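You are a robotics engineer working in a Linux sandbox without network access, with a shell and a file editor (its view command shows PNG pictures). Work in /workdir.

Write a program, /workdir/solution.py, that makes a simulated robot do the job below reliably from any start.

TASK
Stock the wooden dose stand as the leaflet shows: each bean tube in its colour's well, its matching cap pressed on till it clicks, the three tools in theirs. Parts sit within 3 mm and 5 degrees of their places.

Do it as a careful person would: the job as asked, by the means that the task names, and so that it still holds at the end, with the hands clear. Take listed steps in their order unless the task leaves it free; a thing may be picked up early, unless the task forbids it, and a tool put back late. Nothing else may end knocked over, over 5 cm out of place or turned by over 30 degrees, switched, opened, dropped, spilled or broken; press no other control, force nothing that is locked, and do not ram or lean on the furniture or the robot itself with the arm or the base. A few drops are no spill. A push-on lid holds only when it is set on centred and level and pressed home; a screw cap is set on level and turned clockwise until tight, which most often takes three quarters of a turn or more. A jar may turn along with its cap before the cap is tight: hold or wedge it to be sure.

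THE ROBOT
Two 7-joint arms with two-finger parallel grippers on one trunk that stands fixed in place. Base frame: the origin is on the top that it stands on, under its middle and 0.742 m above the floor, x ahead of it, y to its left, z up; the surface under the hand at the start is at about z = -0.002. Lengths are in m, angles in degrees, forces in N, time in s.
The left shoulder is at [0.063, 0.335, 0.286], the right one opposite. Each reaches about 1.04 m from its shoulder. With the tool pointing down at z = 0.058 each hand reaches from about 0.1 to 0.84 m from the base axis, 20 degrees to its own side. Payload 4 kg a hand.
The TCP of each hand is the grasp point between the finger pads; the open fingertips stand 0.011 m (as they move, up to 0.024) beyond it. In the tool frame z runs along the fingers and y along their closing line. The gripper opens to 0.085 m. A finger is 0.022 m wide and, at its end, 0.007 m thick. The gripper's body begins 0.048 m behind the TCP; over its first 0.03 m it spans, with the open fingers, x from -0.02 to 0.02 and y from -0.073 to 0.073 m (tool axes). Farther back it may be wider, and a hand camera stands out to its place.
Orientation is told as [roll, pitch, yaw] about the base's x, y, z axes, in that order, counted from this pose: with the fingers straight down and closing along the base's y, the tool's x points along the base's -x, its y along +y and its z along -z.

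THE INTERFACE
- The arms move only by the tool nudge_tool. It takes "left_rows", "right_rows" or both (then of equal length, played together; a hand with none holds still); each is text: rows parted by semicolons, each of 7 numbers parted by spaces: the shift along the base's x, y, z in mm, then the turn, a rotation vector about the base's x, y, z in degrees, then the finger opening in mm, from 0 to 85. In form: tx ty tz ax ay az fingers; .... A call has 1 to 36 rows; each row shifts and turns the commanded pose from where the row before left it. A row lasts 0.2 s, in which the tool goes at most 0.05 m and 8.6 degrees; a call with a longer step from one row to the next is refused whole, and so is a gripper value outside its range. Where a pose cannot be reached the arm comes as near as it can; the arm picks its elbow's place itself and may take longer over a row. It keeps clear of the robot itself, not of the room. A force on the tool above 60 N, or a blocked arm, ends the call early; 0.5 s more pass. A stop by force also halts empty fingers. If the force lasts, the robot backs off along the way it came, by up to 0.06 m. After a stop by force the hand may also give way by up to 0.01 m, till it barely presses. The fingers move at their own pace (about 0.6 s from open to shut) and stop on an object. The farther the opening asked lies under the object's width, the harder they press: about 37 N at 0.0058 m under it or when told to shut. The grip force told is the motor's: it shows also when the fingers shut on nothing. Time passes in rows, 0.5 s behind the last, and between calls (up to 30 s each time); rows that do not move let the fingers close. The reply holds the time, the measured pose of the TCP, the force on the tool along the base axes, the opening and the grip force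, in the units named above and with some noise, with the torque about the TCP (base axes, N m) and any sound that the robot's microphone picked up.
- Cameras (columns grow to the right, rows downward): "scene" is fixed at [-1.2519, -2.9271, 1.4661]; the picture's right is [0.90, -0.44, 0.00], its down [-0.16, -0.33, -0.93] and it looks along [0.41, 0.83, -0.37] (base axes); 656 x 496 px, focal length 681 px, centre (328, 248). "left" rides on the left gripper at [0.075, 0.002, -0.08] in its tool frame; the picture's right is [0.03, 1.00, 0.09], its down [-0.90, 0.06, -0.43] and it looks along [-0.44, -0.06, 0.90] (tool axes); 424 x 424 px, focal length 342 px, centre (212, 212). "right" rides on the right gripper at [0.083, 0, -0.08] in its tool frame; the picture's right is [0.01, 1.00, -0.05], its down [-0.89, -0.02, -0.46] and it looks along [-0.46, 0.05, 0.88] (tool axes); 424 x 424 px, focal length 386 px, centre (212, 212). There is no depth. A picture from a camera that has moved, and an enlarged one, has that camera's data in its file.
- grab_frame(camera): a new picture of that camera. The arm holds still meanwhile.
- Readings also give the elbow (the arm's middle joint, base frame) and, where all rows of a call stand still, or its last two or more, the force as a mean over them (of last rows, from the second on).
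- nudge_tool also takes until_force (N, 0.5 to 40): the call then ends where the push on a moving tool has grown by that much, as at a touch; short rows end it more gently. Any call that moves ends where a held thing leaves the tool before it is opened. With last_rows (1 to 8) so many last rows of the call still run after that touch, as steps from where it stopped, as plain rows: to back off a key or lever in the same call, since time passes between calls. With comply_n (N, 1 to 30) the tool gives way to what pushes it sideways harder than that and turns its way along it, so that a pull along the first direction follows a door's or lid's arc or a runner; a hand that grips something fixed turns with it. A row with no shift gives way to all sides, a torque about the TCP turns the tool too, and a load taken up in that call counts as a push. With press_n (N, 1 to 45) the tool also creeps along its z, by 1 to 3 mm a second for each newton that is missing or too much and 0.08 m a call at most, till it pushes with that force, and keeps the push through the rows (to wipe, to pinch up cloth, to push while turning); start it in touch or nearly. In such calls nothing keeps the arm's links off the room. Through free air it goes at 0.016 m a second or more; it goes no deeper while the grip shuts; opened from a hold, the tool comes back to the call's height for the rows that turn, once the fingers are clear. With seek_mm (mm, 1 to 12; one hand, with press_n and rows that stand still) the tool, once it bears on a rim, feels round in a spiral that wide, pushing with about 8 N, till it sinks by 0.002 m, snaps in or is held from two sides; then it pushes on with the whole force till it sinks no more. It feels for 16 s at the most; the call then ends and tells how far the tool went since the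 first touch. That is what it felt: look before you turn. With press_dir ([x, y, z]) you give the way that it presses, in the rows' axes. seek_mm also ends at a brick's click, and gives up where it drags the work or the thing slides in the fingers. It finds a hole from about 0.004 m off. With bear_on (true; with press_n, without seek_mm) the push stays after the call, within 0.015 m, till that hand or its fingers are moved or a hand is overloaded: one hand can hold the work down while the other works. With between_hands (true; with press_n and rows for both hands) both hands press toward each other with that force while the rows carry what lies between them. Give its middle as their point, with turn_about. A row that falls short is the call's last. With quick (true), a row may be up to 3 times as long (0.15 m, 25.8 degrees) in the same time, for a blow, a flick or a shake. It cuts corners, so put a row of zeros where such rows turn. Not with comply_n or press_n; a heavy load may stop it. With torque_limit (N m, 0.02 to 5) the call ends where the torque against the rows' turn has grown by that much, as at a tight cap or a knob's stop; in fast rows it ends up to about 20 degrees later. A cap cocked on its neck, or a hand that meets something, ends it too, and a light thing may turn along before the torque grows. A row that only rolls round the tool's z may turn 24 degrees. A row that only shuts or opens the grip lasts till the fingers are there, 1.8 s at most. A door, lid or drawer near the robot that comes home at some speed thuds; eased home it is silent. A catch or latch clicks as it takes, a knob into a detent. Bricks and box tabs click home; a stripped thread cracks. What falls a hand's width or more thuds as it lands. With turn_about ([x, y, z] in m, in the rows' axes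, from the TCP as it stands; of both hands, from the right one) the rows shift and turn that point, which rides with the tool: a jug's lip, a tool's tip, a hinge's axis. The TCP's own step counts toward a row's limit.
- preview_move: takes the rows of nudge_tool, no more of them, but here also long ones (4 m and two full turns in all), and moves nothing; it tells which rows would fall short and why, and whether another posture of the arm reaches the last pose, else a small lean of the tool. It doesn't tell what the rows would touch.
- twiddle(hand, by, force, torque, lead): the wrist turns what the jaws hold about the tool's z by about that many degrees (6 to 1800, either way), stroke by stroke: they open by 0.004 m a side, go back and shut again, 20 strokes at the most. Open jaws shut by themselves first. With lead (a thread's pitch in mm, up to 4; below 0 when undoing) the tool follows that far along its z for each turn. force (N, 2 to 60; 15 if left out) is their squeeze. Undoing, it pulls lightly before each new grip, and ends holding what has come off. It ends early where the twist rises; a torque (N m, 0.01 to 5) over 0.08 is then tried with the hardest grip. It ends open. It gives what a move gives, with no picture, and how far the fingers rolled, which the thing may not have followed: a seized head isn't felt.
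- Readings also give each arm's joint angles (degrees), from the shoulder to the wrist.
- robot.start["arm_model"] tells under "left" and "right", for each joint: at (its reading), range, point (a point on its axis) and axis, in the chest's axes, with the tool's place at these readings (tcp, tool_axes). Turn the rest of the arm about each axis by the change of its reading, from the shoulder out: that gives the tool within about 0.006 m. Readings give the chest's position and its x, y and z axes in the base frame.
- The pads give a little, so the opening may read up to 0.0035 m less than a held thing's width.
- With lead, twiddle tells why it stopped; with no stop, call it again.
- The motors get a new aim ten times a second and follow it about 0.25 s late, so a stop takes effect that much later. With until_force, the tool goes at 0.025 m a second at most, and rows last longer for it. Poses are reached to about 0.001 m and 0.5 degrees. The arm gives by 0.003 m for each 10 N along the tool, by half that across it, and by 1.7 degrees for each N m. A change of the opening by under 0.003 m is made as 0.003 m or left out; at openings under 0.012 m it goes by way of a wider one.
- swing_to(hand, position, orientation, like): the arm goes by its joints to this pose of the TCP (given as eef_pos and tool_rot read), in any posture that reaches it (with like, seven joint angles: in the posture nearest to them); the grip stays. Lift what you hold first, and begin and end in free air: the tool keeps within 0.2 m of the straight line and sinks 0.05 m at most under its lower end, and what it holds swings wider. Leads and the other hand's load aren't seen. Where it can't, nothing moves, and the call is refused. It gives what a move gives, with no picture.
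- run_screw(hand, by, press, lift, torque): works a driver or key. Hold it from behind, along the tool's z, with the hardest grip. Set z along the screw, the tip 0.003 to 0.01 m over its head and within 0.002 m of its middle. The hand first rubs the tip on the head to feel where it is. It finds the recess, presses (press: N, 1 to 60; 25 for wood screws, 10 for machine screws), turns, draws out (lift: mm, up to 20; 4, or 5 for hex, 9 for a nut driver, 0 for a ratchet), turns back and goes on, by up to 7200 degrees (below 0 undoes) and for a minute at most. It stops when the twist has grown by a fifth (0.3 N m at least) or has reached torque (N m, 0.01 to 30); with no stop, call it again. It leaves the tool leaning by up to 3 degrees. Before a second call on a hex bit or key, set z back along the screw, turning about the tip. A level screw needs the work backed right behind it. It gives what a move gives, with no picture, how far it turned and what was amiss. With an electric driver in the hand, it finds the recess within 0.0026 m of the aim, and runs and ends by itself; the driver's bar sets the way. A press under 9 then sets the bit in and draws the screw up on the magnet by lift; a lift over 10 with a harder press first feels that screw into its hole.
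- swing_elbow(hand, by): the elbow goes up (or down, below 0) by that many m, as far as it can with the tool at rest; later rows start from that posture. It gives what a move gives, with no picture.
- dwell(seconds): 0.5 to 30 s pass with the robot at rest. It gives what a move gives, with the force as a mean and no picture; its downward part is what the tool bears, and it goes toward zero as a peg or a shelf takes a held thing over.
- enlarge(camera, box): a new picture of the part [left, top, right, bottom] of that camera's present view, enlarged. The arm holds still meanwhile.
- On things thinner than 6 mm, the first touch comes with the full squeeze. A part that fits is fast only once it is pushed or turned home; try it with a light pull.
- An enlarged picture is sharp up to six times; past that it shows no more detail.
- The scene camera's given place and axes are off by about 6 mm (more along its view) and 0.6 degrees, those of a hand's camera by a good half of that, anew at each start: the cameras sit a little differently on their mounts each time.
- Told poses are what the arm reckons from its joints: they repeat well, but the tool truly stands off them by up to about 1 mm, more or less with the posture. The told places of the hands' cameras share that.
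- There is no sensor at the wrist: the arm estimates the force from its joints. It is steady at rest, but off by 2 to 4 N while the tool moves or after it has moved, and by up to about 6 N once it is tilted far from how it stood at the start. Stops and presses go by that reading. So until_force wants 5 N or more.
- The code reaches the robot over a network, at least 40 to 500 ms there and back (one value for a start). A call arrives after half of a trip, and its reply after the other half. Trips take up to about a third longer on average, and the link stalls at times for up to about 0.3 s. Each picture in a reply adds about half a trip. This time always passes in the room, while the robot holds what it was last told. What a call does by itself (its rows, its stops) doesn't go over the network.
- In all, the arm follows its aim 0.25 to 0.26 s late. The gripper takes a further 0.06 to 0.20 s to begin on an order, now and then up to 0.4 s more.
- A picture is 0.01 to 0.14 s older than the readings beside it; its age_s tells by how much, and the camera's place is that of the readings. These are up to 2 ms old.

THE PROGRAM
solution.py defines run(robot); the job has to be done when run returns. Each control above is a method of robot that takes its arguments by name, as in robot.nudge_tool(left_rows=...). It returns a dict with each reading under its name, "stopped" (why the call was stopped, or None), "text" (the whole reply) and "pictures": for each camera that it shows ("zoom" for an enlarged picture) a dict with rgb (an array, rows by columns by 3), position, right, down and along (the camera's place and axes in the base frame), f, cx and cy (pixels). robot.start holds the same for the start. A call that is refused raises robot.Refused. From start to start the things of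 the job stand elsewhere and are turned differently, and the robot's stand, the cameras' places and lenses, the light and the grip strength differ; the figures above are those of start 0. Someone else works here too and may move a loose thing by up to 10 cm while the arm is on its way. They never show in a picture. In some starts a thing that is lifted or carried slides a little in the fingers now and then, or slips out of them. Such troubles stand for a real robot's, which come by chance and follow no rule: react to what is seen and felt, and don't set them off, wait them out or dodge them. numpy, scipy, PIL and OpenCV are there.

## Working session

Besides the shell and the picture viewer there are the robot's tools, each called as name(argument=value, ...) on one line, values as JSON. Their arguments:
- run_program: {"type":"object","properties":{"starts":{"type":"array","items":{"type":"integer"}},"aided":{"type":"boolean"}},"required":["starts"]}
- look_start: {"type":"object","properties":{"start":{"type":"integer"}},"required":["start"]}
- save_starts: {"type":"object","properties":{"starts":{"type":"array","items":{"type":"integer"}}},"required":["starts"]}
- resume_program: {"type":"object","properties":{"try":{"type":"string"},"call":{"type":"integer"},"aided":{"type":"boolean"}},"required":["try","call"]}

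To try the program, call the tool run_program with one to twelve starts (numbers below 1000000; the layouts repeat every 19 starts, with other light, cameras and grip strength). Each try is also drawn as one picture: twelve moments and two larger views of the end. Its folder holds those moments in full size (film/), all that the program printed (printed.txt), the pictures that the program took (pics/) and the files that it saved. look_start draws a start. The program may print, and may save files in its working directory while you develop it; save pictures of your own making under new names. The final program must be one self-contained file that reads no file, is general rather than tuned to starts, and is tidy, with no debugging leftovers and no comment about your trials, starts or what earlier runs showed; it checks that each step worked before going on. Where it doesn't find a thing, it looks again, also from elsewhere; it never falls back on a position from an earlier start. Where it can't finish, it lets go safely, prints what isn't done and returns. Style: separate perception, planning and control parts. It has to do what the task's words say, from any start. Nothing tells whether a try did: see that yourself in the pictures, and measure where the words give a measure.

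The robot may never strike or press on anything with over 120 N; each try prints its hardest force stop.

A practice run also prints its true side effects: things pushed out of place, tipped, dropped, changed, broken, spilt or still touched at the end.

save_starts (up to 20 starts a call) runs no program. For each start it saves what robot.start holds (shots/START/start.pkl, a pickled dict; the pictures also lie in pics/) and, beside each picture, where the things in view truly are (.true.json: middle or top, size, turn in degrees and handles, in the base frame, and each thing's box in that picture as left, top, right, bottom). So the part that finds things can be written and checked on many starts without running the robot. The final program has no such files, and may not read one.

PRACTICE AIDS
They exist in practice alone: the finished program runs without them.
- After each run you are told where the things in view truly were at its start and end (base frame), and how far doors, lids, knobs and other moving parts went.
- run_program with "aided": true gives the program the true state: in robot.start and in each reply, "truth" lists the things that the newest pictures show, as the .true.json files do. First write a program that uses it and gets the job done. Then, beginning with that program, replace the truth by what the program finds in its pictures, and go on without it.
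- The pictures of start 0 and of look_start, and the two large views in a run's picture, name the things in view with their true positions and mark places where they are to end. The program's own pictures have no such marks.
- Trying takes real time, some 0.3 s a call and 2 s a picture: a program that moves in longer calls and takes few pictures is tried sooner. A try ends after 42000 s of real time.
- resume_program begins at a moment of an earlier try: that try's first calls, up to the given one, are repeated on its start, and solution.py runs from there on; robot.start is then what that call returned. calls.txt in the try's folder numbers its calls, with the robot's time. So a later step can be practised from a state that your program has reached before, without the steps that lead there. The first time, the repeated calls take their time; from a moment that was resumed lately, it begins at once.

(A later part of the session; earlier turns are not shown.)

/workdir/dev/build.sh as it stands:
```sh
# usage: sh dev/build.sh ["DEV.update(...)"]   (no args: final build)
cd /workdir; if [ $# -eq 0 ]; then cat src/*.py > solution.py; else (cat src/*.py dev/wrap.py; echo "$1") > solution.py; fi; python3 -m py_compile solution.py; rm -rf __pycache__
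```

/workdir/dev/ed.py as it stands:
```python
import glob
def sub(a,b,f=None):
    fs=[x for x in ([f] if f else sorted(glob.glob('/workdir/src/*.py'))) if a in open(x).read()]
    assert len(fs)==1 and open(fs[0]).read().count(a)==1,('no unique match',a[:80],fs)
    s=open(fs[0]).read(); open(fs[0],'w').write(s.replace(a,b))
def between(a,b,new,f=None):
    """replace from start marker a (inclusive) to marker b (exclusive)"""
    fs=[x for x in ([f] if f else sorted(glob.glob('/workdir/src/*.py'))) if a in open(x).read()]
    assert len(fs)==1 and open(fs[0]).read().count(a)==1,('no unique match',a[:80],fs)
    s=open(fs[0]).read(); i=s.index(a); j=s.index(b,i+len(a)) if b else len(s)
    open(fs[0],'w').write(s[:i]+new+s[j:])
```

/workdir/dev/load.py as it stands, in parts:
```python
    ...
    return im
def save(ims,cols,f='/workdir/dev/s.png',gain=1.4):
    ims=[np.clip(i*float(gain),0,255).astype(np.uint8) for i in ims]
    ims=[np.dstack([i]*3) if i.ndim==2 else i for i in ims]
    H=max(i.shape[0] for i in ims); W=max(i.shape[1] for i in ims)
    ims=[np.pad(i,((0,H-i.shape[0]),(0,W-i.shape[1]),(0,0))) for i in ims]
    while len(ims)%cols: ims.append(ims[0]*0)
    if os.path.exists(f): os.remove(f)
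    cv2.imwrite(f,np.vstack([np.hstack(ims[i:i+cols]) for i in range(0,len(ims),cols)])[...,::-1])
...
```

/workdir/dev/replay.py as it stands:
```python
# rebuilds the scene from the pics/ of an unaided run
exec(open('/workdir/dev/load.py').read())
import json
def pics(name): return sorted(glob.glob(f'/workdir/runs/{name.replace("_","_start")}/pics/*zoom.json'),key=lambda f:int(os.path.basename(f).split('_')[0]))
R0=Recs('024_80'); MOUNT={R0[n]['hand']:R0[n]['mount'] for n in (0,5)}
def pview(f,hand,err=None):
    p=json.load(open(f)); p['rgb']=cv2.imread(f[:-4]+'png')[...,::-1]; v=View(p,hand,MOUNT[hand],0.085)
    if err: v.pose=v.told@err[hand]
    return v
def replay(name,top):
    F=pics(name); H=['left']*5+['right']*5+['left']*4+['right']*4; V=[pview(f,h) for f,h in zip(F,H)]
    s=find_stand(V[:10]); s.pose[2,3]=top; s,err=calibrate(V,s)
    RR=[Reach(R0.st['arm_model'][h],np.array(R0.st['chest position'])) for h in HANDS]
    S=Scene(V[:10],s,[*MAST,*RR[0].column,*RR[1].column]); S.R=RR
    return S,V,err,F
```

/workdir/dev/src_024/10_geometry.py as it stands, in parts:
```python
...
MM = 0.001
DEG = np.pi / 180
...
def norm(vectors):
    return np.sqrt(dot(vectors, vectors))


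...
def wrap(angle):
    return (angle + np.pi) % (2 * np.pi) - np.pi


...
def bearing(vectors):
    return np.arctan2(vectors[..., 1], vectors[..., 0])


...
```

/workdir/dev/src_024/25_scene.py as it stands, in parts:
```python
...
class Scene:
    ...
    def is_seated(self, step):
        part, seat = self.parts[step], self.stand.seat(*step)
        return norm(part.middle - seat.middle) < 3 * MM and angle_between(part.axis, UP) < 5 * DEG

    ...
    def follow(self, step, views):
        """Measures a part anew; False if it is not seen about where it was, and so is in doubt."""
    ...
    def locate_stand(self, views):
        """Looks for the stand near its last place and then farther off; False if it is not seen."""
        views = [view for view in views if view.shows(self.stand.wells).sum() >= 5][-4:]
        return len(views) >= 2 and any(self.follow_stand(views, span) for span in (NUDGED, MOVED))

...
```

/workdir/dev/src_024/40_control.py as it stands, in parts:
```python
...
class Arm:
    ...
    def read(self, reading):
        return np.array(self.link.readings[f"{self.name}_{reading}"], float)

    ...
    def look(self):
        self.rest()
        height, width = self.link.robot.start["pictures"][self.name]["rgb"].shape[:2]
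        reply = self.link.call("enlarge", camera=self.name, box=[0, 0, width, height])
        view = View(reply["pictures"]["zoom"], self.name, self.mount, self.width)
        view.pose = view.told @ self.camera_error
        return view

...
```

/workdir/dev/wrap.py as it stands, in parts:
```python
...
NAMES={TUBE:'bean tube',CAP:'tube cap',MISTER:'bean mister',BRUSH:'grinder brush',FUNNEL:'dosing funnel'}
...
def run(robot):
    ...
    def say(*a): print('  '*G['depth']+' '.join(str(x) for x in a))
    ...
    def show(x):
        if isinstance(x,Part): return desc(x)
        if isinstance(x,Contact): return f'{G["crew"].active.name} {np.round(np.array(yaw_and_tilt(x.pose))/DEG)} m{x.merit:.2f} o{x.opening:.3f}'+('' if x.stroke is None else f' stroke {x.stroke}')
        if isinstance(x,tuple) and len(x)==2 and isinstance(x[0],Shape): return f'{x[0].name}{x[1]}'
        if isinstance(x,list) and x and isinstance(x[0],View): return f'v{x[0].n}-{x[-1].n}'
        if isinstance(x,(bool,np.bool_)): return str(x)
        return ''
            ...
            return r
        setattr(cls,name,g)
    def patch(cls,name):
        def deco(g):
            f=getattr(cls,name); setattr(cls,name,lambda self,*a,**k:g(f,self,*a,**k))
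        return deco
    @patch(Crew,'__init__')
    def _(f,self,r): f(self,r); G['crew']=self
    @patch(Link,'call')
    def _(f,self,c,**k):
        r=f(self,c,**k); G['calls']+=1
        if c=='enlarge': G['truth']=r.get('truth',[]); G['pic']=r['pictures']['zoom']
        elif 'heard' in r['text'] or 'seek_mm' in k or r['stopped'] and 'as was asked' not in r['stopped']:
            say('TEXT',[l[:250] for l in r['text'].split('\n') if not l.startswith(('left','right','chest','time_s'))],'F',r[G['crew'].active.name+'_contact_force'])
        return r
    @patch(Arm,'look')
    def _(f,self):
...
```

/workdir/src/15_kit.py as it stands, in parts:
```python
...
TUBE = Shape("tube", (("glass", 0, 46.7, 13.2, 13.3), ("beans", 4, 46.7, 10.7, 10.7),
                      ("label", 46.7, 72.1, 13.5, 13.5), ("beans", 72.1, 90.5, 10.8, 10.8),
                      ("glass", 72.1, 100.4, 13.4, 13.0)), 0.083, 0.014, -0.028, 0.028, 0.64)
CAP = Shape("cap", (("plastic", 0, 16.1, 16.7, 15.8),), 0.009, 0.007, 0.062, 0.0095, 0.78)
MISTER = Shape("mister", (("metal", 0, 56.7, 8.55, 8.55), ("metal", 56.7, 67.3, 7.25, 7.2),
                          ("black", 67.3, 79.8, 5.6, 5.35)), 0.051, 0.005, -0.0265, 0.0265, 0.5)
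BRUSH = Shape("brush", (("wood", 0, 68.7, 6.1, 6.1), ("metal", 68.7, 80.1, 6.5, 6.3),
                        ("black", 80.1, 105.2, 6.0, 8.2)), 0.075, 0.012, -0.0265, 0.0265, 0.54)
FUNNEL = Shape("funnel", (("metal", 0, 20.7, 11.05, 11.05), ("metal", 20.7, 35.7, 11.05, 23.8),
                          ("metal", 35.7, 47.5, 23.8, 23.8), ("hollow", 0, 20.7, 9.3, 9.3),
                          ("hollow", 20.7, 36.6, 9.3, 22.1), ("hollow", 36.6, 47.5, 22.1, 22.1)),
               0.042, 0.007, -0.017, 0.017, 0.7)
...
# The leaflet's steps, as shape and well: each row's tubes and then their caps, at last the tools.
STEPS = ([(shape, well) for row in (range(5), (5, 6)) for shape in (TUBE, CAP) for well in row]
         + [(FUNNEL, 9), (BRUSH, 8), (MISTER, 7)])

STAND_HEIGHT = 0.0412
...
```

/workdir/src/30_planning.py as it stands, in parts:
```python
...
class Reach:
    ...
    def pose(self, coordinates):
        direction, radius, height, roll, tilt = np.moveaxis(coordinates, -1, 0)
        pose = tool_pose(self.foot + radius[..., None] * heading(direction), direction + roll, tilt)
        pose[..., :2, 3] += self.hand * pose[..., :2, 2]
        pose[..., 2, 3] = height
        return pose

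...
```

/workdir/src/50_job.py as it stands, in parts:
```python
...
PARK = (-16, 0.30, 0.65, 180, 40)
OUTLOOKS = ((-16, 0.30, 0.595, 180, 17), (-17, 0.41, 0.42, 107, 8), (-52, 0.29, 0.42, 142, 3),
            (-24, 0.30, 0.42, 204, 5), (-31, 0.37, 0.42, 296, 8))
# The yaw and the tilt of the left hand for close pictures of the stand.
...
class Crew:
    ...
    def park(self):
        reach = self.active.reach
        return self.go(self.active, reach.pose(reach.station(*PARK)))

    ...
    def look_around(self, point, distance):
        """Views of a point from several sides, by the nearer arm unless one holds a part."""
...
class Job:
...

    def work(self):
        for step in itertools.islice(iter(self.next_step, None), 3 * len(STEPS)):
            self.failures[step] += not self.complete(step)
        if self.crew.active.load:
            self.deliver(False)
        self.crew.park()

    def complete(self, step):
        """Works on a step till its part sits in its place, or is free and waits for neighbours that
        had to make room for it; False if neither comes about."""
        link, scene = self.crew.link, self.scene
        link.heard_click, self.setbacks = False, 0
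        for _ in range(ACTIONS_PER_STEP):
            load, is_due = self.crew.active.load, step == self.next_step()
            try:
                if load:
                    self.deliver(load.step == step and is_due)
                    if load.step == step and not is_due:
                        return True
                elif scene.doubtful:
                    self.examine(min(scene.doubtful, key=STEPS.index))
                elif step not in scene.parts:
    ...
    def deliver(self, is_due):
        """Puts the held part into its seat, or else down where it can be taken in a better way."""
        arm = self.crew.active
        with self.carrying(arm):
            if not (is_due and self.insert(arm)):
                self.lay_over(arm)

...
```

```bash
cd /workdir && cat > /tmp/e.py <<'E'
exec(open('/workdir/dev/ed.py').read())
sub('''OUTLOOKS = ((-16, 0.30, 0.595, 180, 17), (-17, 0.41, 0.42, 107, 8), (-52, 0.29, 0.42, 142, 3),
            (-24, 0.30, 0.42, 204, 5), (-31, 0.37, 0.42, 296, 8))''','''OUTLOOKS = ((-16, 0.30, 0.595, 180, 17), (-17, 0.41, 0.42, 107, 8), (-45, 0.35, 0.48, 90, -6),
            (-52, 0.29, 0.42, 142, 3), (-24, 0.30, 0.42, 204, 5), (-31, 0.37, 0.42, 296, 8),
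            (-37, 0.38, 0.55, 255, 38))''')
W='/workdir/dev/wrap.py'
sub("G['truth']=r.get('truth',[]);","G['truth']=r.get('truth',[]); G.setdefault('all',[]).extend(G['truth'] if 'explore' in G['tag'] else []);",W)
sub("    @patch(Link,'call')","""    @patch(Crew,'explore')
    def _(f,self):
        f(self); S=self.scene; self.arms[0].look(); E={}
        for s,p in S.parts.items(): E[s]=min([norm(np.array(t['centre'])-p.middle) for t in G['all'] if t['name']==NAMES[p.shape]],default=9)
        say('SURVEY corner',S.corner[:2,3],'%.1f'%(bearing(S.corner[:3,0])/DEG),'leaf',len(S.leaflets),'hold',len(S.holder),'missing',[show(s) for s in STEPS if s not in S.parts],'doubt',[show(s) for s in S.doubtful],'off',{show(s):round(e/MM) for s,e in E.items() if e>2.5*MM})
    @patch(Link,'call')""",W)
E
python3 /tmp/e.py; sed -i "s/H=\['left'\]\*5+\['right'\]\*5/H=['left']*7+['right']*7/; s/V\[:10\]/V[:14]/g" dev/replay.py
cat > dev/ends.py <<'E'
# contact sheet of the last pictures of runs: ends.py '025*'
import sys,glob,os,cv2,numpy as np
rows=[]
for d in sorted(glob.glob('/workdir/runs/'+sys.argv[1])):
    im=cv2.imread(d+'/film.png')[600:1000,760:1160]
    F=sorted(glob.glob(d+'/pics/*zoom.png'),key=lambda f:int(os.path.basename(f).split('_')[0]))
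    ims=[cv2.resize(cv2.imread(F[i]),(300,300),interpolation=cv2.INTER_AREA) for i in (-10,-6,-2)]
    ims=[np.clip(i*(200/np.percentile(i,95)),0,255).astype('u1') for i in ims]
    cv2.putText(ims[0],d.split('start')[-1],(4,18),0,0.6,(0,255,255),2); rows.append(np.vstack(ims))
if os.path.exists('/workdir/dev/s.png'): os.remove('/workdir/dev/s.png')
cv2.imwrite('/workdir/dev/s.png',np.hstack(rows))
E
python3 dev/ends.py '025*'; sh dev/build.sh "DEV.update(steps=[99])"
```

```text
(no output)
```

View /workdir/dev/s.png

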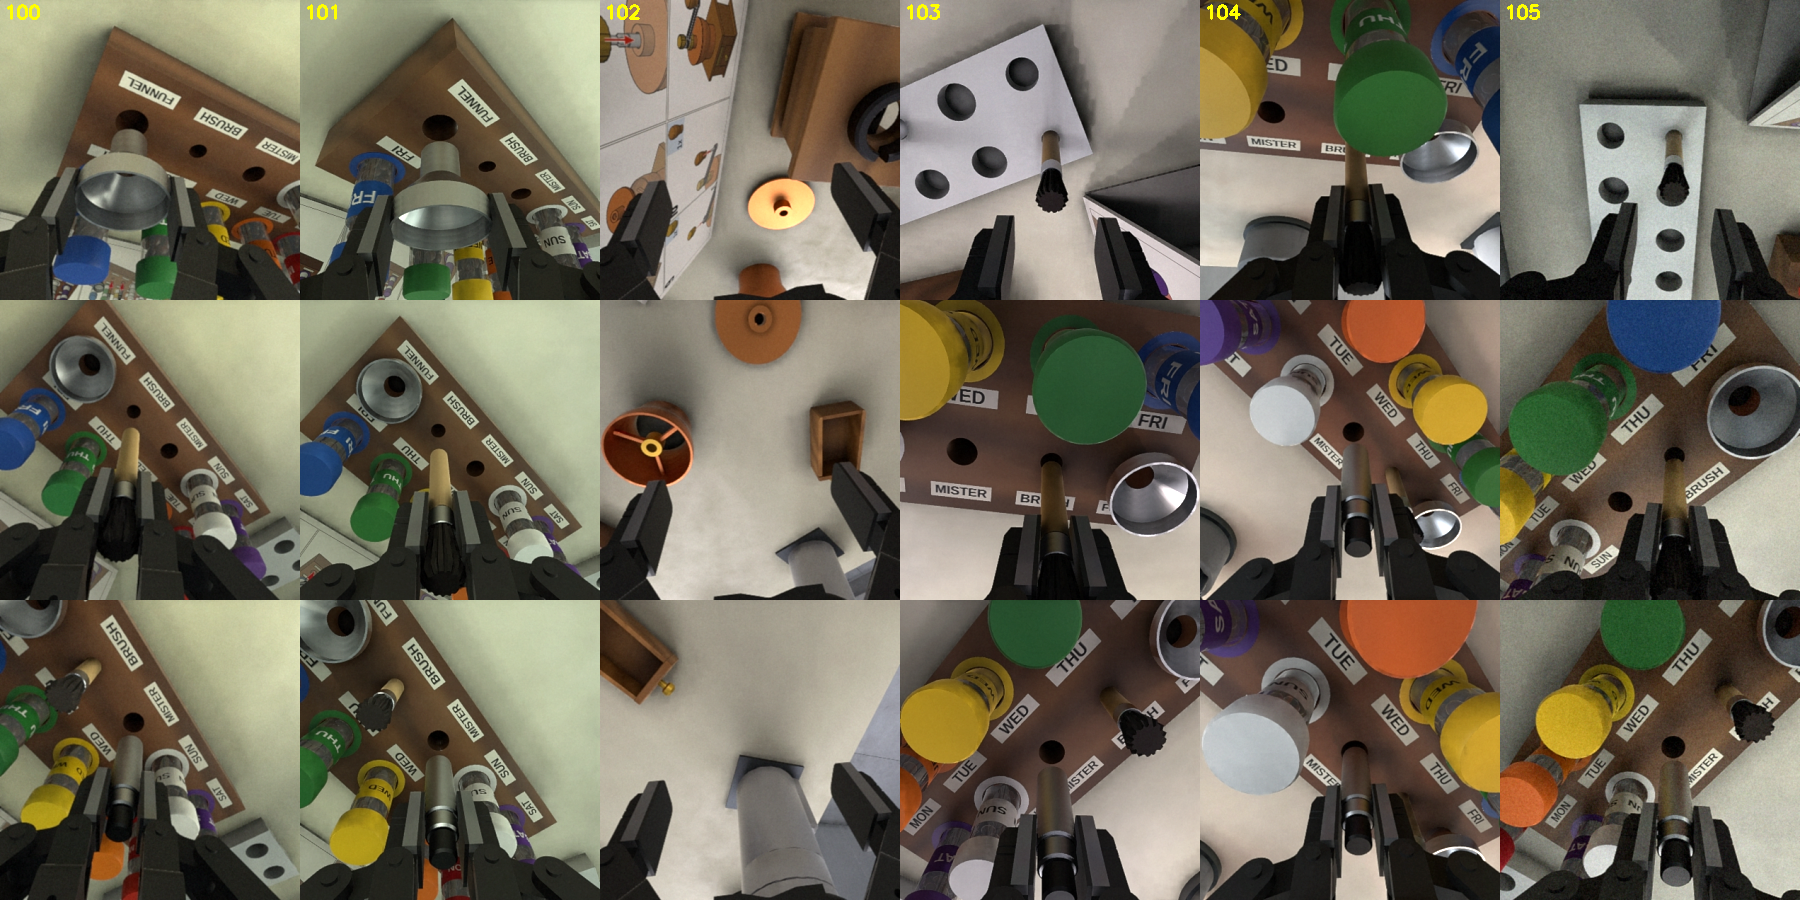

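```bash
cd /workdir && cat > /tmp/e.py <<'E'
exec(open('/workdir/dev/ed.py').read())
sub('''    def work(self):
        for step in itertools.islice(iter(self.next_step, None), 3 * len(STEPS)):
            self.failures[step] += not self.complete(step)
        if self.crew.active.load:
            self.deliver(False)
        self.crew.park()
''','''    def work(self):
        self.complete_all()
        self.inspect()
        self.complete_all()
        self.crew.park()

    def complete_all(self):
        for step in itertools.islice(iter(self.next_step, None), 3 * len(STEPS)):
            self.failures[step] += not self.complete(step)
        if self.crew.active.load:
            self.deliver(False)

    def inspect(self):
        """Looks over the stocked stand; a tool that has been knocked out of it is due again."""
        scene = self.scene
        views = self.crew.look_around(scene.stand.pose[:3, 3], 0.42)
        if scene.locate_stand(views):
            for step in self.done.intersection(TOOL_STEPS):
                if not (scene.follow(step, views) and scene.is_seated(step)):
                    self.done.remove(step)
''')
sub('''STEPS = ([(shape, well) for row in (range(5), (5, 6)) for shape in (TUBE, CAP) for well in row]
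         + [(FUNNEL, 9), (BRUSH, 8), (MISTER, 7)])
''','''ROW_STEPS = [(shape, well) for row in (range(5), (5, 6)) for shape in (TUBE, CAP) for well in row]
TOOL_STEPS = [(FUNNEL, 9), (BRUSH, 8), (MISTER, 7)]
STEPS = ROW_STEPS + TOOL_STEPS
''')
E
python3 /tmp/e.py; sh dev/build.sh "DEV.update(steps=[99])"; rm -rf runs/025*/pics
```

```text
(no output)
```

run_program(starts=[102,116,120,122,123,126,128,129,130,117], aided=true)

```text
start 102: the program ran to its end; ended at 300 s after 211 calls; force stops 0; side effects: none; picture: runs/026_start102/film.png
truly, at the start (base frame, m): bean tube middle [0.091, 0.119, 0.047], turned 157.0 degrees; bean tube middle [0.592, 0.257, 0.047], turned -53.0 degrees; bean tube middle [0.47, 0.017, 0.047], turned 9.0 degrees; bean tube middle [0.473, 0.185, 0.047], turned -23.0 degrees; bean tube middle [0.327, 0.397, 0.047], turned 159.0 degrees; bean tube middle [0.187, 0.146, 0.047], turned -52.0 degrees; bean mister middle [0.402, 0.333, 0.042], turned -142.0 degrees; grinder brush middle [0.507, 0.271, 0.056], turned -144.0 degrees; dosing funnel middle [0.66, 0.36, 0.02], turned 30.0 degrees; tube cap middle [0.449, -0.208, 0.004], turned 149.0 degrees; tube cap middle [0.338, -0.257, 0.004], turned 180.0 degrees; tube cap middle [0.514, -0.269, 0.004], turned 2.0 degrees; tube cap middle [0.241, -0.194, 0.004], turned -23.0 degrees; tube cap middle [0.143, -0.064, 0.004], turned -26.0 degrees; tube cap middle [0.304, -0.189, 0.004], turned 61.0 degrees; tube cap middle [0.272, -0.241, 0.004], turned -69.0 degrees
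truly, at the end (base frame, m): bean tube middle [0.091, 0.119, 0.047], turned 157.0 degrees; bean tube middle [0.592, 0.257, 0.047], turned -53.0 degrees; bean tube middle [0.47, 0.017, 0.047], turned 9.0 degrees; bean tube middle [0.473, 0.185, 0.047], turned -23.0 degrees; bean tube middle [0.218, -0.001, 0.047], turned -74.0 degrees; bean tube middle [0.327, 0.397, 0.047], turned 159.0 degrees; bean tube middle [0.187, 0.146, 0.047], turned -52.0 degrees; bean mister middle [0.402, 0.333, 0.042], turned -142.0 degrees; grinder brush middle [0.507, 0.271, 0.056], turned -144.0 degrees; dosing funnel middle [0.66, 0.36, 0.02], turned 30.0 degrees; tube cap middle [0.449, -0.208, 0.004], turned 149.0 degrees; tube cap middle [0.338, -0.257, 0.004], turned 180.0 degrees; tube cap middle [0.514, -0.269, 0.004], turned 2.0 degrees; tube cap middle [0.241, -0.194, 0.004], turned -23.0 degrees; tube cap middle [0.143, -0.064, 0.004], turned -26.0 degrees; tube cap middle [0.304, -0.189, 0.004], turned 61.0 degrees

start 116: the program ran to its end; ended at 333 s after 191 calls; force stops 0; side effects: none; picture: runs/026_start116/film.png
truly, at the start (base frame, m): bean tube middle [0.43, 0.123, 0.046], turned -8.0 degrees; bean tube middle [0.153, 0.092, 0.046], turned 88.0 degrees; bean tube middle [0.505, 0.297, 0.046], turned -70.0 degrees; bean tube middle [0.388, 0.337, 0.046], turned -166.0 degrees; bean tube middle [0.568, 0.214, 0.046], turned 18.0 degrees; bean mister middle [0.328, 0.266, 0.041], turned -74.0 degrees; grinder brush middle [0.442, 0.217, 0.055], turned -168.0 degrees; tube cap middle [0.398, -0.094, 0.002], turned 56.0 degrees; tube cap middle [0.378, -0.231, 0.002], turned 84.0 degrees; leaflet middle [0.568, -0.044, 0.12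], turned -87.0 degrees; dose stand middle [0.289, -0.029, 0.015], turned -87.0 degrees; tube holder middle [0.329, 0.239, 0.006], turned -87.0 degrees
truly, at the end (base frame, m): bean tube middle [0.43, 0.123, 0.046], turned -8.0 degrees; bean tube middle [0.153, 0.092, 0.046], turned 88.0 degrees; bean tube middle [0.505, 0.297, 0.046], turned -70.0 degrees; bean tube middle [0.388, 0.337, 0.046], turned -166.0 degrees; bean tube middle [0.568, 0.214, 0.046], turned 18.0 degrees; bean mister middle [0.328, 0.266, 0.041], turned -74.0 degrees; grinder brush middle [0.442, 0.217, 0.055], turned -168.0 degrees; tube cap middle [0.398, -0.094, 0.002], turned 56.0 degrees; tube cap middle [0.378, -0.231, 0.002], turned 84.0 degrees; tube cap middle [0.102, -0.201, 0.002], turned -97.0 degrees; tube cap middle [0.141, -0.074, 0.002], turned -82.0 degrees; tube cap middle [0.313, -0.293, 0.002], turned 35.0 degrees; tube cap middle [0.092, 0.055, 0.002], turned -76.0 degrees; tube cap middle [0.211, -0.422, 0.002], turned 72.0 degrees

start 120: the program ran to its end; ended at 352 s after 223 calls; force stops 0; side effects: none; picture: runs/026_start120/film.png
truly, at the start (base frame, m): bean tube middle [0.473, -0.031, 0.046], turned 180.0 degrees; bean tube middle [0.447, 0.189, 0.046], turned 31.0 degrees; bean tube middle [0.241, 0.172, 0.046], turned -30.0 degrees; bean tube middle [0.27, 0.247, 0.046], turned 151.0 degrees; bean tube middle [0.356, 0.262, 0.046], turned 11.0 degrees; bean tube middle [0.431, 0.446, 0.046], turned 158.0 degrees; bean mister middle [0.391, 0.388, 0.042], turned 27.0 degrees; grinder brush middle [0.492, 0.327, 0.054], turned -131.0 degrees; tube cap middle [0.251, -0.113, 0.005], turned 50.0 degrees; tube cap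 middle [0.46, -0.218, 0.005], turned -60.0 degrees; tube cap middle [0.259, -0.168, 0.005], turned 95.0 degrees; tube cap middle [0.244, 0.002, 0.005], turned 89.0 degrees; tube cap middle [0.373, -0.136, 0.005], turned 0.0 degrees; tube cap middle [0.462, -0.105, 0.005], turned 64.0 degrees; dose stand middle [0.354, 0.081, 0.017], turned -84.0 degrees; leaflet middle [0.626, 0.067, 0.138], turned -79.0 degrees
truly, at the end (base frame, m): bean tube middle [0.473, -0.031, 0.046], turned 180.0 degrees; bean tube middle [0.447, 0.189, 0.046], turned 31.0 degrees; bean tube middle [0.241, 0.172, 0.046], turned -30.0 degrees; bean tube middle [0.186, 0.181, 0.046], turned -173.0 degrees; bean tube middle [0.27, 0.247, 0.046], turned 151.0 degrees; bean tube middle [0.356, 0.262, 0.046], turned 11.0 degrees; bean tube middle [0.431, 0.446, 0.046], turned 158.0 degrees; bean mister middle [0.391, 0.388, 0.042], turned 27.0 degrees; grinder brush middle [0.492, 0.327, 0.054], turned -131.0 degrees; tube cap middle [0.251, -0.113, 0.005], turned 50.0 degrees; tube cap middle [0.46, -0.218, 0.005], turned -60.0 degrees; tube cap middle [0.259, -0.168, 0.005], turned 95.0 degrees; tube cap middle [0.244, 0.002, 0.005], turned 89.0 degrees; tube cap middle [0.177, 0.125, 0.005], turned -94.0 degrees; tube cap middle [0.373, -0.136, 0.005], turned 0.0 degrees; tube cap middle [0.462, -0.105, 0.005], turned 64.0 degrees

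start 122: the program ran to its end; ended at 319 s after 215 calls; force stops 0; side effects: none; picture: runs/026_start122/film.png
truly, at the start (base frame, m): bean tube middle [0.157, 0.221, 0.04], turned -171.0 degrees; bean tube middle [0.445, 0.028, 0.04], turned 104.0 degrees; bean tube middle [0.394, 0.341, 0.04], turned -110.0 degrees; bean tube middle [0.4, 0.061, 0.04], turned 131.0 degrees; bean tube middle [0.449, 0.133, 0.04], turned -146.0 degrees; bean tube middle [0.091, 0.226, 0.04], turned -15.0 degrees; bean tube middle [0.181, 0.135, 0.04], turned -31.0 degrees; bean mister middle [0.378, 0.264, 0.036], turned -125.0 degrees; grinder brush middle [0.485, 0.212, 0.048], turned -143.0 degrees; dosing funnel middle [0.36, 0.143, 0.014], turned -78.0 degrees; tube cap middle [0.156, 0.055, -0.002], turned 81.0 degrees; tube cap middle [0.097, -0.155, -0.002], turned -99.0 degrees; tube cap middle [0.396, -0.019, -0.002], turned -86.0 degrees; tube cap middle [0.394, -0.143, -0.002], turned -166.0 degrees; tube cap middle [0.192, -0.053, -0.002], turned -103.0 degrees; tube cap middle [0.379, -0.282, -0.002], turned 166.0 degrees
truly, at the end (base frame, m): bean tube middle [0.157, 0.221, 0.04], turned -171.0 degrees; bean tube middle [0.445, 0.028, 0.04], turned 104.0 degrees; bean tube middle [0.394, 0.341, 0.04], turned -110.0 degrees; bean tube middle [0.4, 0.061, 0.04], turned 131.0 degrees; bean tube middle [0.449, 0.133, 0.04], turned -146.0 degrees; bean tube middle [0.091, 0.226, 0.04], turned -15.0 degrees; bean tube middle [0.181, 0.135, 0.04], turned -31.0 degrees; bean mister middle [0.378, 0.264, 0.036], turned -125.0 degrees; grinder brush middle [0.485, 0.212, 0.048], turned -143.0 degrees; dosing funnel middle [0.36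, 0.143, 0.014], turned -78.0 degrees; tube cap middle [0.156, 0.055, -0.002], turned 81.0 degrees; tube cap middle [0.156, -0.326, -0.002], turned -102.0 degrees; tube cap middle [0.097, -0.155, -0.002], turned -99.0 degrees; tube cap middle [0.396, -0.019, -0.002], turned -86.0 degrees; tube cap middle [0.394, -0.143, -0.002], turned -166.0 degrees; tube cap middle [0.192, -0.053, -0.002], turned -103.0 degrees

start 123: the program ran to its end; ended at 301 s after 213 calls; force stops 0; side effects: none; picture: runs/026_start123/film.png
truly, at the start (base frame, m): bean tube middle [0.363, 0.362, 0.042], turned -139.0 degrees; bean tube middle [0.147, 0.022, 0.042], turned 3.0 degrees; bean tube middle [0.582, 0.292, 0.042], turned 142.0 degrees; bean tube middle [0.16, 0.342, 0.042], turned 46.0 degrees; bean tube middle [0.44, 0.363, 0.042], turned -61.0 degrees; bean tube middle [0.403, 0.044, 0.042], turned -96.0 degrees; bean mister middle [0.338, 0.296, 0.038], turned 19.0 degrees; grinder brush middle [0.449, 0.256, 0.05], turned -148.0 degrees; tube cap middle [0.391, -0.065, 0.001], turned -70.0 degrees; tube cap middle [0.286, -0.243, 0.001], turned -159.0 degrees; tube cap middle [0.44, -0.213, 0.001], turned -73.0 degrees; tube cap middle [0.405, -0.169, 0.001], turned -63.0 degrees; tube cap middle [0.541, -0.28, 0.001], turned 13.0 degrees; leaflet middle [0.564, -0.016, 0.123], turned -87.0 degrees; dose stand middle [0.284, 0.001, 0.013], turned -87.0 degrees; tube holder middle [0.341, 0.269, 0.004], turned -83.0 degrees
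truly, at the end (base frame, m): bean tube middle [0.363, 0.362, 0.042], turned -139.0 degrees; bean tube middle [0.147, 0.022, 0.042], turned 3.0 degrees; bean tube middle [0.582, 0.292, 0.042], turned 142.0 degrees; bean tube middle [0.16, 0.342, 0.042], turned 46.0 degrees; bean tube middle [0.097, 0.108, 0.042], turned -168.0 degrees; bean tube middle [0.44, 0.363, 0.042], turned -61.0 degrees; bean tube middle [0.403, 0.044, 0.042], turned -96.0 degrees; bean mister middle [0.338, 0.296, 0.038], turned 19.0 degrees; grinder brush middle [0.449, 0.256, 0.05], turned -148.0 degrees; tube cap middle [0.169, -0.247, 0.001], turned -129.0 degrees; tube cap middle [0.391, -0.065, 0.001], turned -70.0 degrees; tube cap middle [0.286, -0.243, 0.001], turned -159.0 degrees; tube cap middle [0.44, -0.213, 0.001], turned -73.0 degrees; tube cap middle [0.405, -0.169, 0.001], turned -63.0 degrees; tube cap middle [0.087, -0.178, 0.001], turned 111.0 degrees; tube cap middle [0.541, -0.28, 0.001], turned 13.0 degrees

start 126: the program ran to its end; ended at 305 s after 211 calls; force stops 0; side effects: none; picture: runs/026_start126/film.png
truly, at the start (base frame, m): bean tube middle [0.347, 0.308, 0.041], turned -1.0 degrees; bean tube middle [0.391, 0.094, 0.041], turned 177.0 degrees; bean tube middle [0.149, 0.168, 0.041], turned -121.0 degrees; bean tube middle [0.412, 0.02, 0.041], turned -42.0 degrees; bean tube middle [0.153, 0.083, 0.041], turned -95.0 degrees; grinder brush middle [0.461, 0.147, 0.05], turned 23.0 degrees; dosing funnel middle [0.576, 0.165, 0.016], turned 42.0 degrees; tube cap middle [0.091, -0.115, 0.0], turned 86.0 degrees; tube cap middle [0.352, -0.242, 0.0], turned -121.0 degrees; leaflet middle [0.534, -0.12, 0.128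], turned -95.0 degrees; tube holder middle [0.36, 0.183, 0.004], turned -95.0 degrees; dose stand middle [0.262, -0.046, 0.012], turned -93.0 degrees; copper hopper middle [0.268, -0.435, 0.027], turned -100.0 degrees
truly, at the end (base frame, m): bean tube middle [0.347, 0.308, 0.041], turned -1.0 degrees; bean tube middle [0.044, 0.076, 0.041], turned -154.0 degrees; bean tube middle [0.391, 0.094, 0.041], turned 177.0 degrees; bean tube middle [0.149, 0.168, 0.041], turned -121.0 degrees; bean tube middle [0.412, 0.02, 0.041], turned -42.0 degrees; bean tube middle [0.153, 0.083, 0.041], turned -95.0 degrees; grinder brush middle [0.461, 0.147, 0.05], turned 23.0 degrees; dosing funnel middle [0.576, 0.165, 0.016], turned 42.0 degrees; tube cap middle [0.091, -0.115, 0.0], turned 86.0 degrees; tube cap middle [0.176, -0.3, 0.0], turned 178.0 degrees; tube cap middle [0.352, -0.242, 0.0], turned -121.0 degrees; tube cap middle [0.131, -0.274, 0.0], turned 3.0 degrees; tube cap middle [0.114, -0.036, 0.0], turned 93.0 degrees; tube cap middle [0.276, -0.3, 0.0], turned 121.0 degrees; tube cap middle [0.321, -0.354, 0.0], turned -47.0 degrees

start 128: the program ran to its end; ended at 346 s after 231 calls; force stops 0; side effects: none; picture: runs/026_start128/film.png
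truly, at the start (base frame, m): bean tube middle [0.531, 0.31, 0.049], turned 111.0 degrees; bean tube middle [0.247, 0.021, 0.049], turned 74.0 degrees; bean tube middle [0.12, 0.113, 0.049], turned 106.0 degrees; bean tube middle [0.245, 0.278, 0.049], turned -70.0 degrees; bean tube middle [0.472, 0.335, 0.049], turned -146.0 degrees; bean tube middle [0.269, 0.097, 0.049], turned -172.0 degrees; bean tube middle [0.509, 0.119, 0.049], turned 19.0 degrees; bean mister middle [0.447, 0.252, 0.045], turned -14.0 degrees; grinder brush middle [0.551, 0.188, 0.058], turned 161.0 degrees; dosing funnel middle [0.495, 0.051, 0.022], turned -164.0 degrees; tube cap middle [0.292, -0.29, 0.006], turned 142.0 degrees; tube cap middle [0.474, -0.125, 0.006], turned 89.0 degrees; tube cap middle [0.404, -0.3, 0.006], turned -138.0 degrees; tube cap middle [0.292, -0.23, 0.006], turned 107.0 degrees; tube holder middle [0.444, 0.225, 0.01], turned -96.0 degrees; dose stand middle [0.37, -0.041, 0.019], turned -93.0 degrees
truly, at the end (base frame, m): bean tube middle [0.531, 0.31, 0.049], turned 111.0 degrees; bean tube middle [0.247, 0.021, 0.049], turned 74.0 degrees; bean tube middle [0.12, 0.113, 0.049], turned 106.0 degrees; bean tube middle [0.245, 0.278, 0.049], turned -70.0 degrees; bean tube middle [0.472, 0.335, 0.049], turned -146.0 degrees; bean tube middle [0.269, 0.097, 0.049], turned -172.0 degrees; bean tube middle [0.509, 0.119, 0.049], turned 19.0 degrees; bean mister middle [0.447, 0.252, 0.045], turned -14.0 degrees; grinder brush middle [0.551, 0.188, 0.058], turned 161.0 degrees; dosing funnel middle [0.495, 0.051, 0.022], turned -164.0 degrees; tube cap middle [0.292, -0.29, 0.006], turned 142.0 degrees; tube cap middle [0.474, -0.125, 0.006], turned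 89.0 degrees; tube cap middle [0.404, -0.3, 0.006], turned -138.0 degrees; tube cap middle [0.106, -0.249, 0.006], turned -154.0 degrees; tube cap middle [0.502, -0.396, 0.006], turned -28.0 degrees; tube cap middle [0.122, -0.094, 0.006], turned 130.0 degrees

start 129: the program ran to its end; ended at 278 s after 201 calls; force stops 0; side effects: none; picture: runs/026_start129/film.png
truly, at the start (base frame, m): bean tube middle [0.383, 0.38, 0.05], turned 92.0 degrees; bean tube middle [0.391, 0.18, 0.05], turned -95.0 degrees; bean tube middle [0.173, 0.174, 0.05], turned -115.0 degrees; bean tube middle [0.066, 0.179, 0.05], turned -69.0 degrees; bean tube middle [0.262, 0.175, 0.05], turned -49.0 degrees; bean tube middle [0.164, 0.23, 0.05], turned -86.0 degrees; bean mister middle [0.351, 0.312, 0.045], turned 51.0 degrees; grinder brush middle [0.457, 0.26, 0.058], turned 64.0 degrees; dosing funnel middle [0.366, 0.029, 0.024], turned 177.0 degrees; tube cap middle [0.368, -0.034, 0.008], turned -47.0 degrees; tube cap middle [0.079, -0.063, 0.008], turned -29.0 degrees; tube cap middle [0.261, -0.242, 0.008], turned -121.0 degrees; tube cap middle [0.134, 0.003, 0.008], turned -124.0 degrees; tube cap middle [0.321, -0.304, 0.008], turned -66.0 degrees; tube cap middle [0.359, -0.198, 0.008], turned -135.0 degrees; tube holder middle [0.351, 0.286, 0.011], turned -89.0 degrees
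truly, at the end (base frame, m): bean tube middle [0.383, 0.38, 0.05], turned 92.0 degrees; bean tube middle [0.391, 0.18, 0.05], turned -95.0 degrees; bean tube middle [0.1, 0.084, 0.05], turned 120.0 degrees; bean tube middle [0.173, 0.174, 0.05], turned -115.0 degrees; bean tube middle [0.066, 0.179, 0.05], turned -69.0 degrees; bean tube middle [0.262, 0.175, 0.05], turned -49.0 degrees; bean tube middle [0.164, 0.23, 0.05], turned -86.0 degrees; bean mister middle [0.351, 0.312, 0.045], turned 51.0 degrees; grinder brush middle [0.457, 0.26, 0.058], turned 64.0 degrees; dosing funnel middle [0.366, 0.029, 0.024], turned 177.0 degrees; tube cap middle [0.368, -0.034, 0.008], turned -47.0 degrees; tube cap middle [0.079, -0.063, 0.008], turned -29.0 degrees; tube cap middle [0.261, -0.242, 0.008], turned -121.0 degrees; tube cap middle [0.134, 0.003, 0.008], turned -124.0 degrees; tube cap middle [0.321, -0.304, 0.008], turned -66.0 degrees; tube cap middle [0.359, -0.198, 0.008], turned -135.0 degrees

start 130: the program ran to its end; ended at 299 s after 221 calls; force stops 0; side effects: none; picture: runs/026_start130/film.png
truly, at the start (base frame, m): bean tube middle [0.423, 0.023, 0.047], turned -18.0 degrees; bean tube middle [0.153, 0.178, 0.047], turned 33.0 degrees; bean tube middle [0.559, 0.189, 0.047], turned 133.0 degrees; bean tube middle [0.213, 0.359, 0.047], turned 31.0 degrees; bean tube middle [0.425, 0.128, 0.047], turned -37.0 degrees; bean tube middle [0.079, 0.251, 0.047], turned -158.0 degrees; bean tube middle [0.268, 0.361, 0.047], turned -136.0 degrees; bean mister middle [0.39, 0.26, 0.043], turned -144.0 degrees; grinder brush middle [0.499, 0.201, 0.056], turned 72.0 degrees; dosing funnel middle [0.592, 0.308,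 0.02], turned 123.0 degrees; tube cap middle [0.213, -0.22, 0.004], turned 168.0 degrees; tube cap middle [0.267, -0.309, 0.004], turned -9.0 degrees; tube cap middle [0.142, -0.252, 0.004], turned 99.0 degrees; tube cap middle [0.166, -0.043, 0.004], turned -28.0 degrees; tube cap middle [0.375, -0.371, 0.004], turned 113.0 degrees; tube cap middle [0.403, -0.178, 0.004], turned 27.0 degrees
truly, at the end (base frame, m): bean tube middle [0.423, 0.023, 0.047], turned -18.0 degrees; bean tube middle [0.153, 0.178, 0.047], turned 33.0 degrees; bean tube middle [0.559, 0.189, 0.047], turned 133.0 degrees; bean tube middle [0.213, 0.359, 0.047], turned 31.0 degrees; bean tube middle [0.425, 0.128, 0.047], turned -37.0 degrees; bean tube middle [0.079, 0.251, 0.047], turned -158.0 degrees; bean tube middle [0.268, 0.361, 0.047], turned -136.0 degrees; bean mister middle [0.39, 0.26, 0.043], turned -144.0 degrees; grinder brush middle [0.499, 0.201, 0.056], turned 72.0 degrees; dosing funnel middle [0.592, 0.308, 0.02], turned 123.0 degrees; tube cap middle [0.213, -0.22, 0.004], turned 168.0 degrees; tube cap middle [0.267, -0.309, 0.004], turned -9.0 degrees; tube cap middle [0.142, -0.252, 0.004], turned 99.0 degrees; tube cap middle [0.166, -0.043, 0.004], turned -28.0 degrees; tube cap middle [0.375, -0.371, 0.004], turned 113.0 degrees; tube cap middle [0.403, -0.178, 0.004], turned 27.0 degrees

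start 117: the program ran to its end; ended at 327 s after 233 calls; force stops 0; side effects: none; picture: runs/026_start117/film.png
truly, at the start (base frame, m): bean tube middle [0.162, 0.237, 0.049], turned 116.0 degrees; bean tube middle [0.649, 0.392, 0.049], turned -117.0 degrees; bean tube middle [0.459, 0.463, 0.049], turned 65.0 degrees; bean tube middle [0.265, 0.054, 0.049], turned 55.0 degrees; bean tube middle [0.378, 0.452, 0.049], turned 52.0 degrees; bean tube middle [0.464, 0.257, 0.049], turned 168.0 degrees; bean mister middle [0.446, 0.368, 0.045], turned 12.0 degrees; grinder brush middle [0.548, 0.307, 0.058], turned 175.0 degrees; dosing funnel middle [0.537, 0.434, 0.023], turned 37.0 degrees; tube cap middle [0.11, -0.119, 0.008], turned -173.0 degrees; tube cap middle [0.225, -0.034, 0.008], turned 149.0 degrees; tube cap middle [0.186, -0.113, 0.008], turned -145.0 degrees; tube cap middle [0.448, -0.241, 0.008], turned 72.0 degrees; tube cap middle [0.482, -0.046, 0.008], turned -51.0 degrees; tube cap middle [0.421, -0.166, 0.008], turned -66.0 degrees; tube cap middle [0.129, -0.256, 0.008], turned 33.0 degrees
truly, at the end (base frame, m): bean tube middle [0.162, 0.237, 0.049], turned 116.0 degrees; bean tube middle [0.649, 0.392, 0.049], turned -117.0 degrees; bean tube middle [0.459, 0.463, 0.049], turned 65.0 degrees; bean tube middle [0.265, 0.054, 0.049], turned 55.0 degrees; bean tube middle [0.378, 0.452, 0.049], turned 52.0 degrees; bean tube middle [0.464, 0.257, 0.049], turned 168.0 degrees; bean mister middle [0.446, 0.368, 0.045], turned 12.0 degrees; grinder brush middle [0.548, 0.307, 0.058], turned 175.0 degrees; dosing funnel middle [0.537, 0.434, 0.023], turned 37.0 degrees; tube cap middle [0.11, -0.119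, 0.008], turned -173.0 degrees; tube cap middle [0.225, -0.034, 0.008], turned 149.0 degrees; tube cap middle [0.186, -0.113, 0.008], turned -145.0 degrees; tube cap middle [0.448, -0.241, 0.008], turned 72.0 degrees; tube cap middle [0.482, -0.046, 0.008], turned -51.0 degrees; tube cap middle [0.421, -0.166, 0.008], turned -66.0 degrees; tube cap middle [0.129, -0.256, 0.008], turned 33.0 degrees
```

```bash
cd /workdir && ls runs | tail -20 && for d in runs/026*; do echo "== $d"; grep -h "SURVEY\|Traceback\|stand v\|END" $d/log.txt | cut -c1-260; done
```

```text
024_start79
024_start80
024_start81
024_start82
025_start100
025_start101
025_start102
025_start103
025_start104
025_start105
026_start102
026_start116
026_start117
026_start120
026_start122
026_start123
026_start126
026_start128
026_start129
026_start130
== runs/026_start102
  SURVEY corner [0.74  0.462] 1.5 leaf 2 hold 1 missing [] doubt [] off {}
END calls 211 swings 54 pics 27 cpu 39 real 314 MB 550
== runs/026_start116
  SURVEY corner [0.664 0.423] 2.5 leaf 2 hold 1 missing [] doubt ['tube3'] off {'tube4': 3}
stand v23-26 True moved 1.5
END calls 191 swings 44 pics 27 cpu 49 real 330 MB 544
== runs/026_start117
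  SURVEY corner [0.796 0.488] -4.0 leaf 2 hold 1 missing [] doubt [] off {'tube2': 3, 'tube3': 3, 'brush8': 3, 'funnel9': 3}
stand v23-26 True moved 1.2
END calls 233 swings 65 pics 27 cpu 37 real 311 MB 550
== runs/026_start120
  SURVEY corner [0.701 0.557] 6.5 leaf 2 hold 1 missing [] doubt [] off {}
END calls 223 swings 60 pics 27 cpu 39 real 327 MB 524
== runs/026_start122
  SURVEY corner [0.725 0.356] -6.0 leaf 2 hold 1 missing [] doubt [] off {}
stand v23-26 True moved 1.3
END calls 215 swings 56 pics 27 cpu 38 real 313 MB 519
== runs/026_start123
  SURVEY corner [0.661 0.453] 2.5 leaf 2 hold 1 missing [] doubt [] off {}
END calls 213 swings 55 pics 27 cpu 36 real 264 MB 550
== runs/026_start126
  SURVEY corner [0.698 0.345] -5.5 leaf 2 hold 1 missing [] doubt [] off {}
END calls 211 swings 54 pics 27 cpu 38 real 320 MB 550
== runs/026_start128
  SURVEY corner [0.785 0.371] -3.0 leaf 2 hold 1 missing [] doubt [] off {}
END calls 231 swings 64 pics 27 cpu 38 real 331 MB 550
== runs/026_start129
  SURVEY corner [0.649 0.425] 1.0 leaf 2 hold 1 missing [] doubt [] off {}
END calls 201 swings 49 pics 27 cpu 40 real 302 MB 531
== runs/026_start130
  SURVEY corner [0.728 0.36 ] -5.5 leaf 2 hold 1 missing [] doubt [] off {'cap6': 83}
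END calls 221 swings 59 pics 27 cpu 36 real 261 MB 550
```

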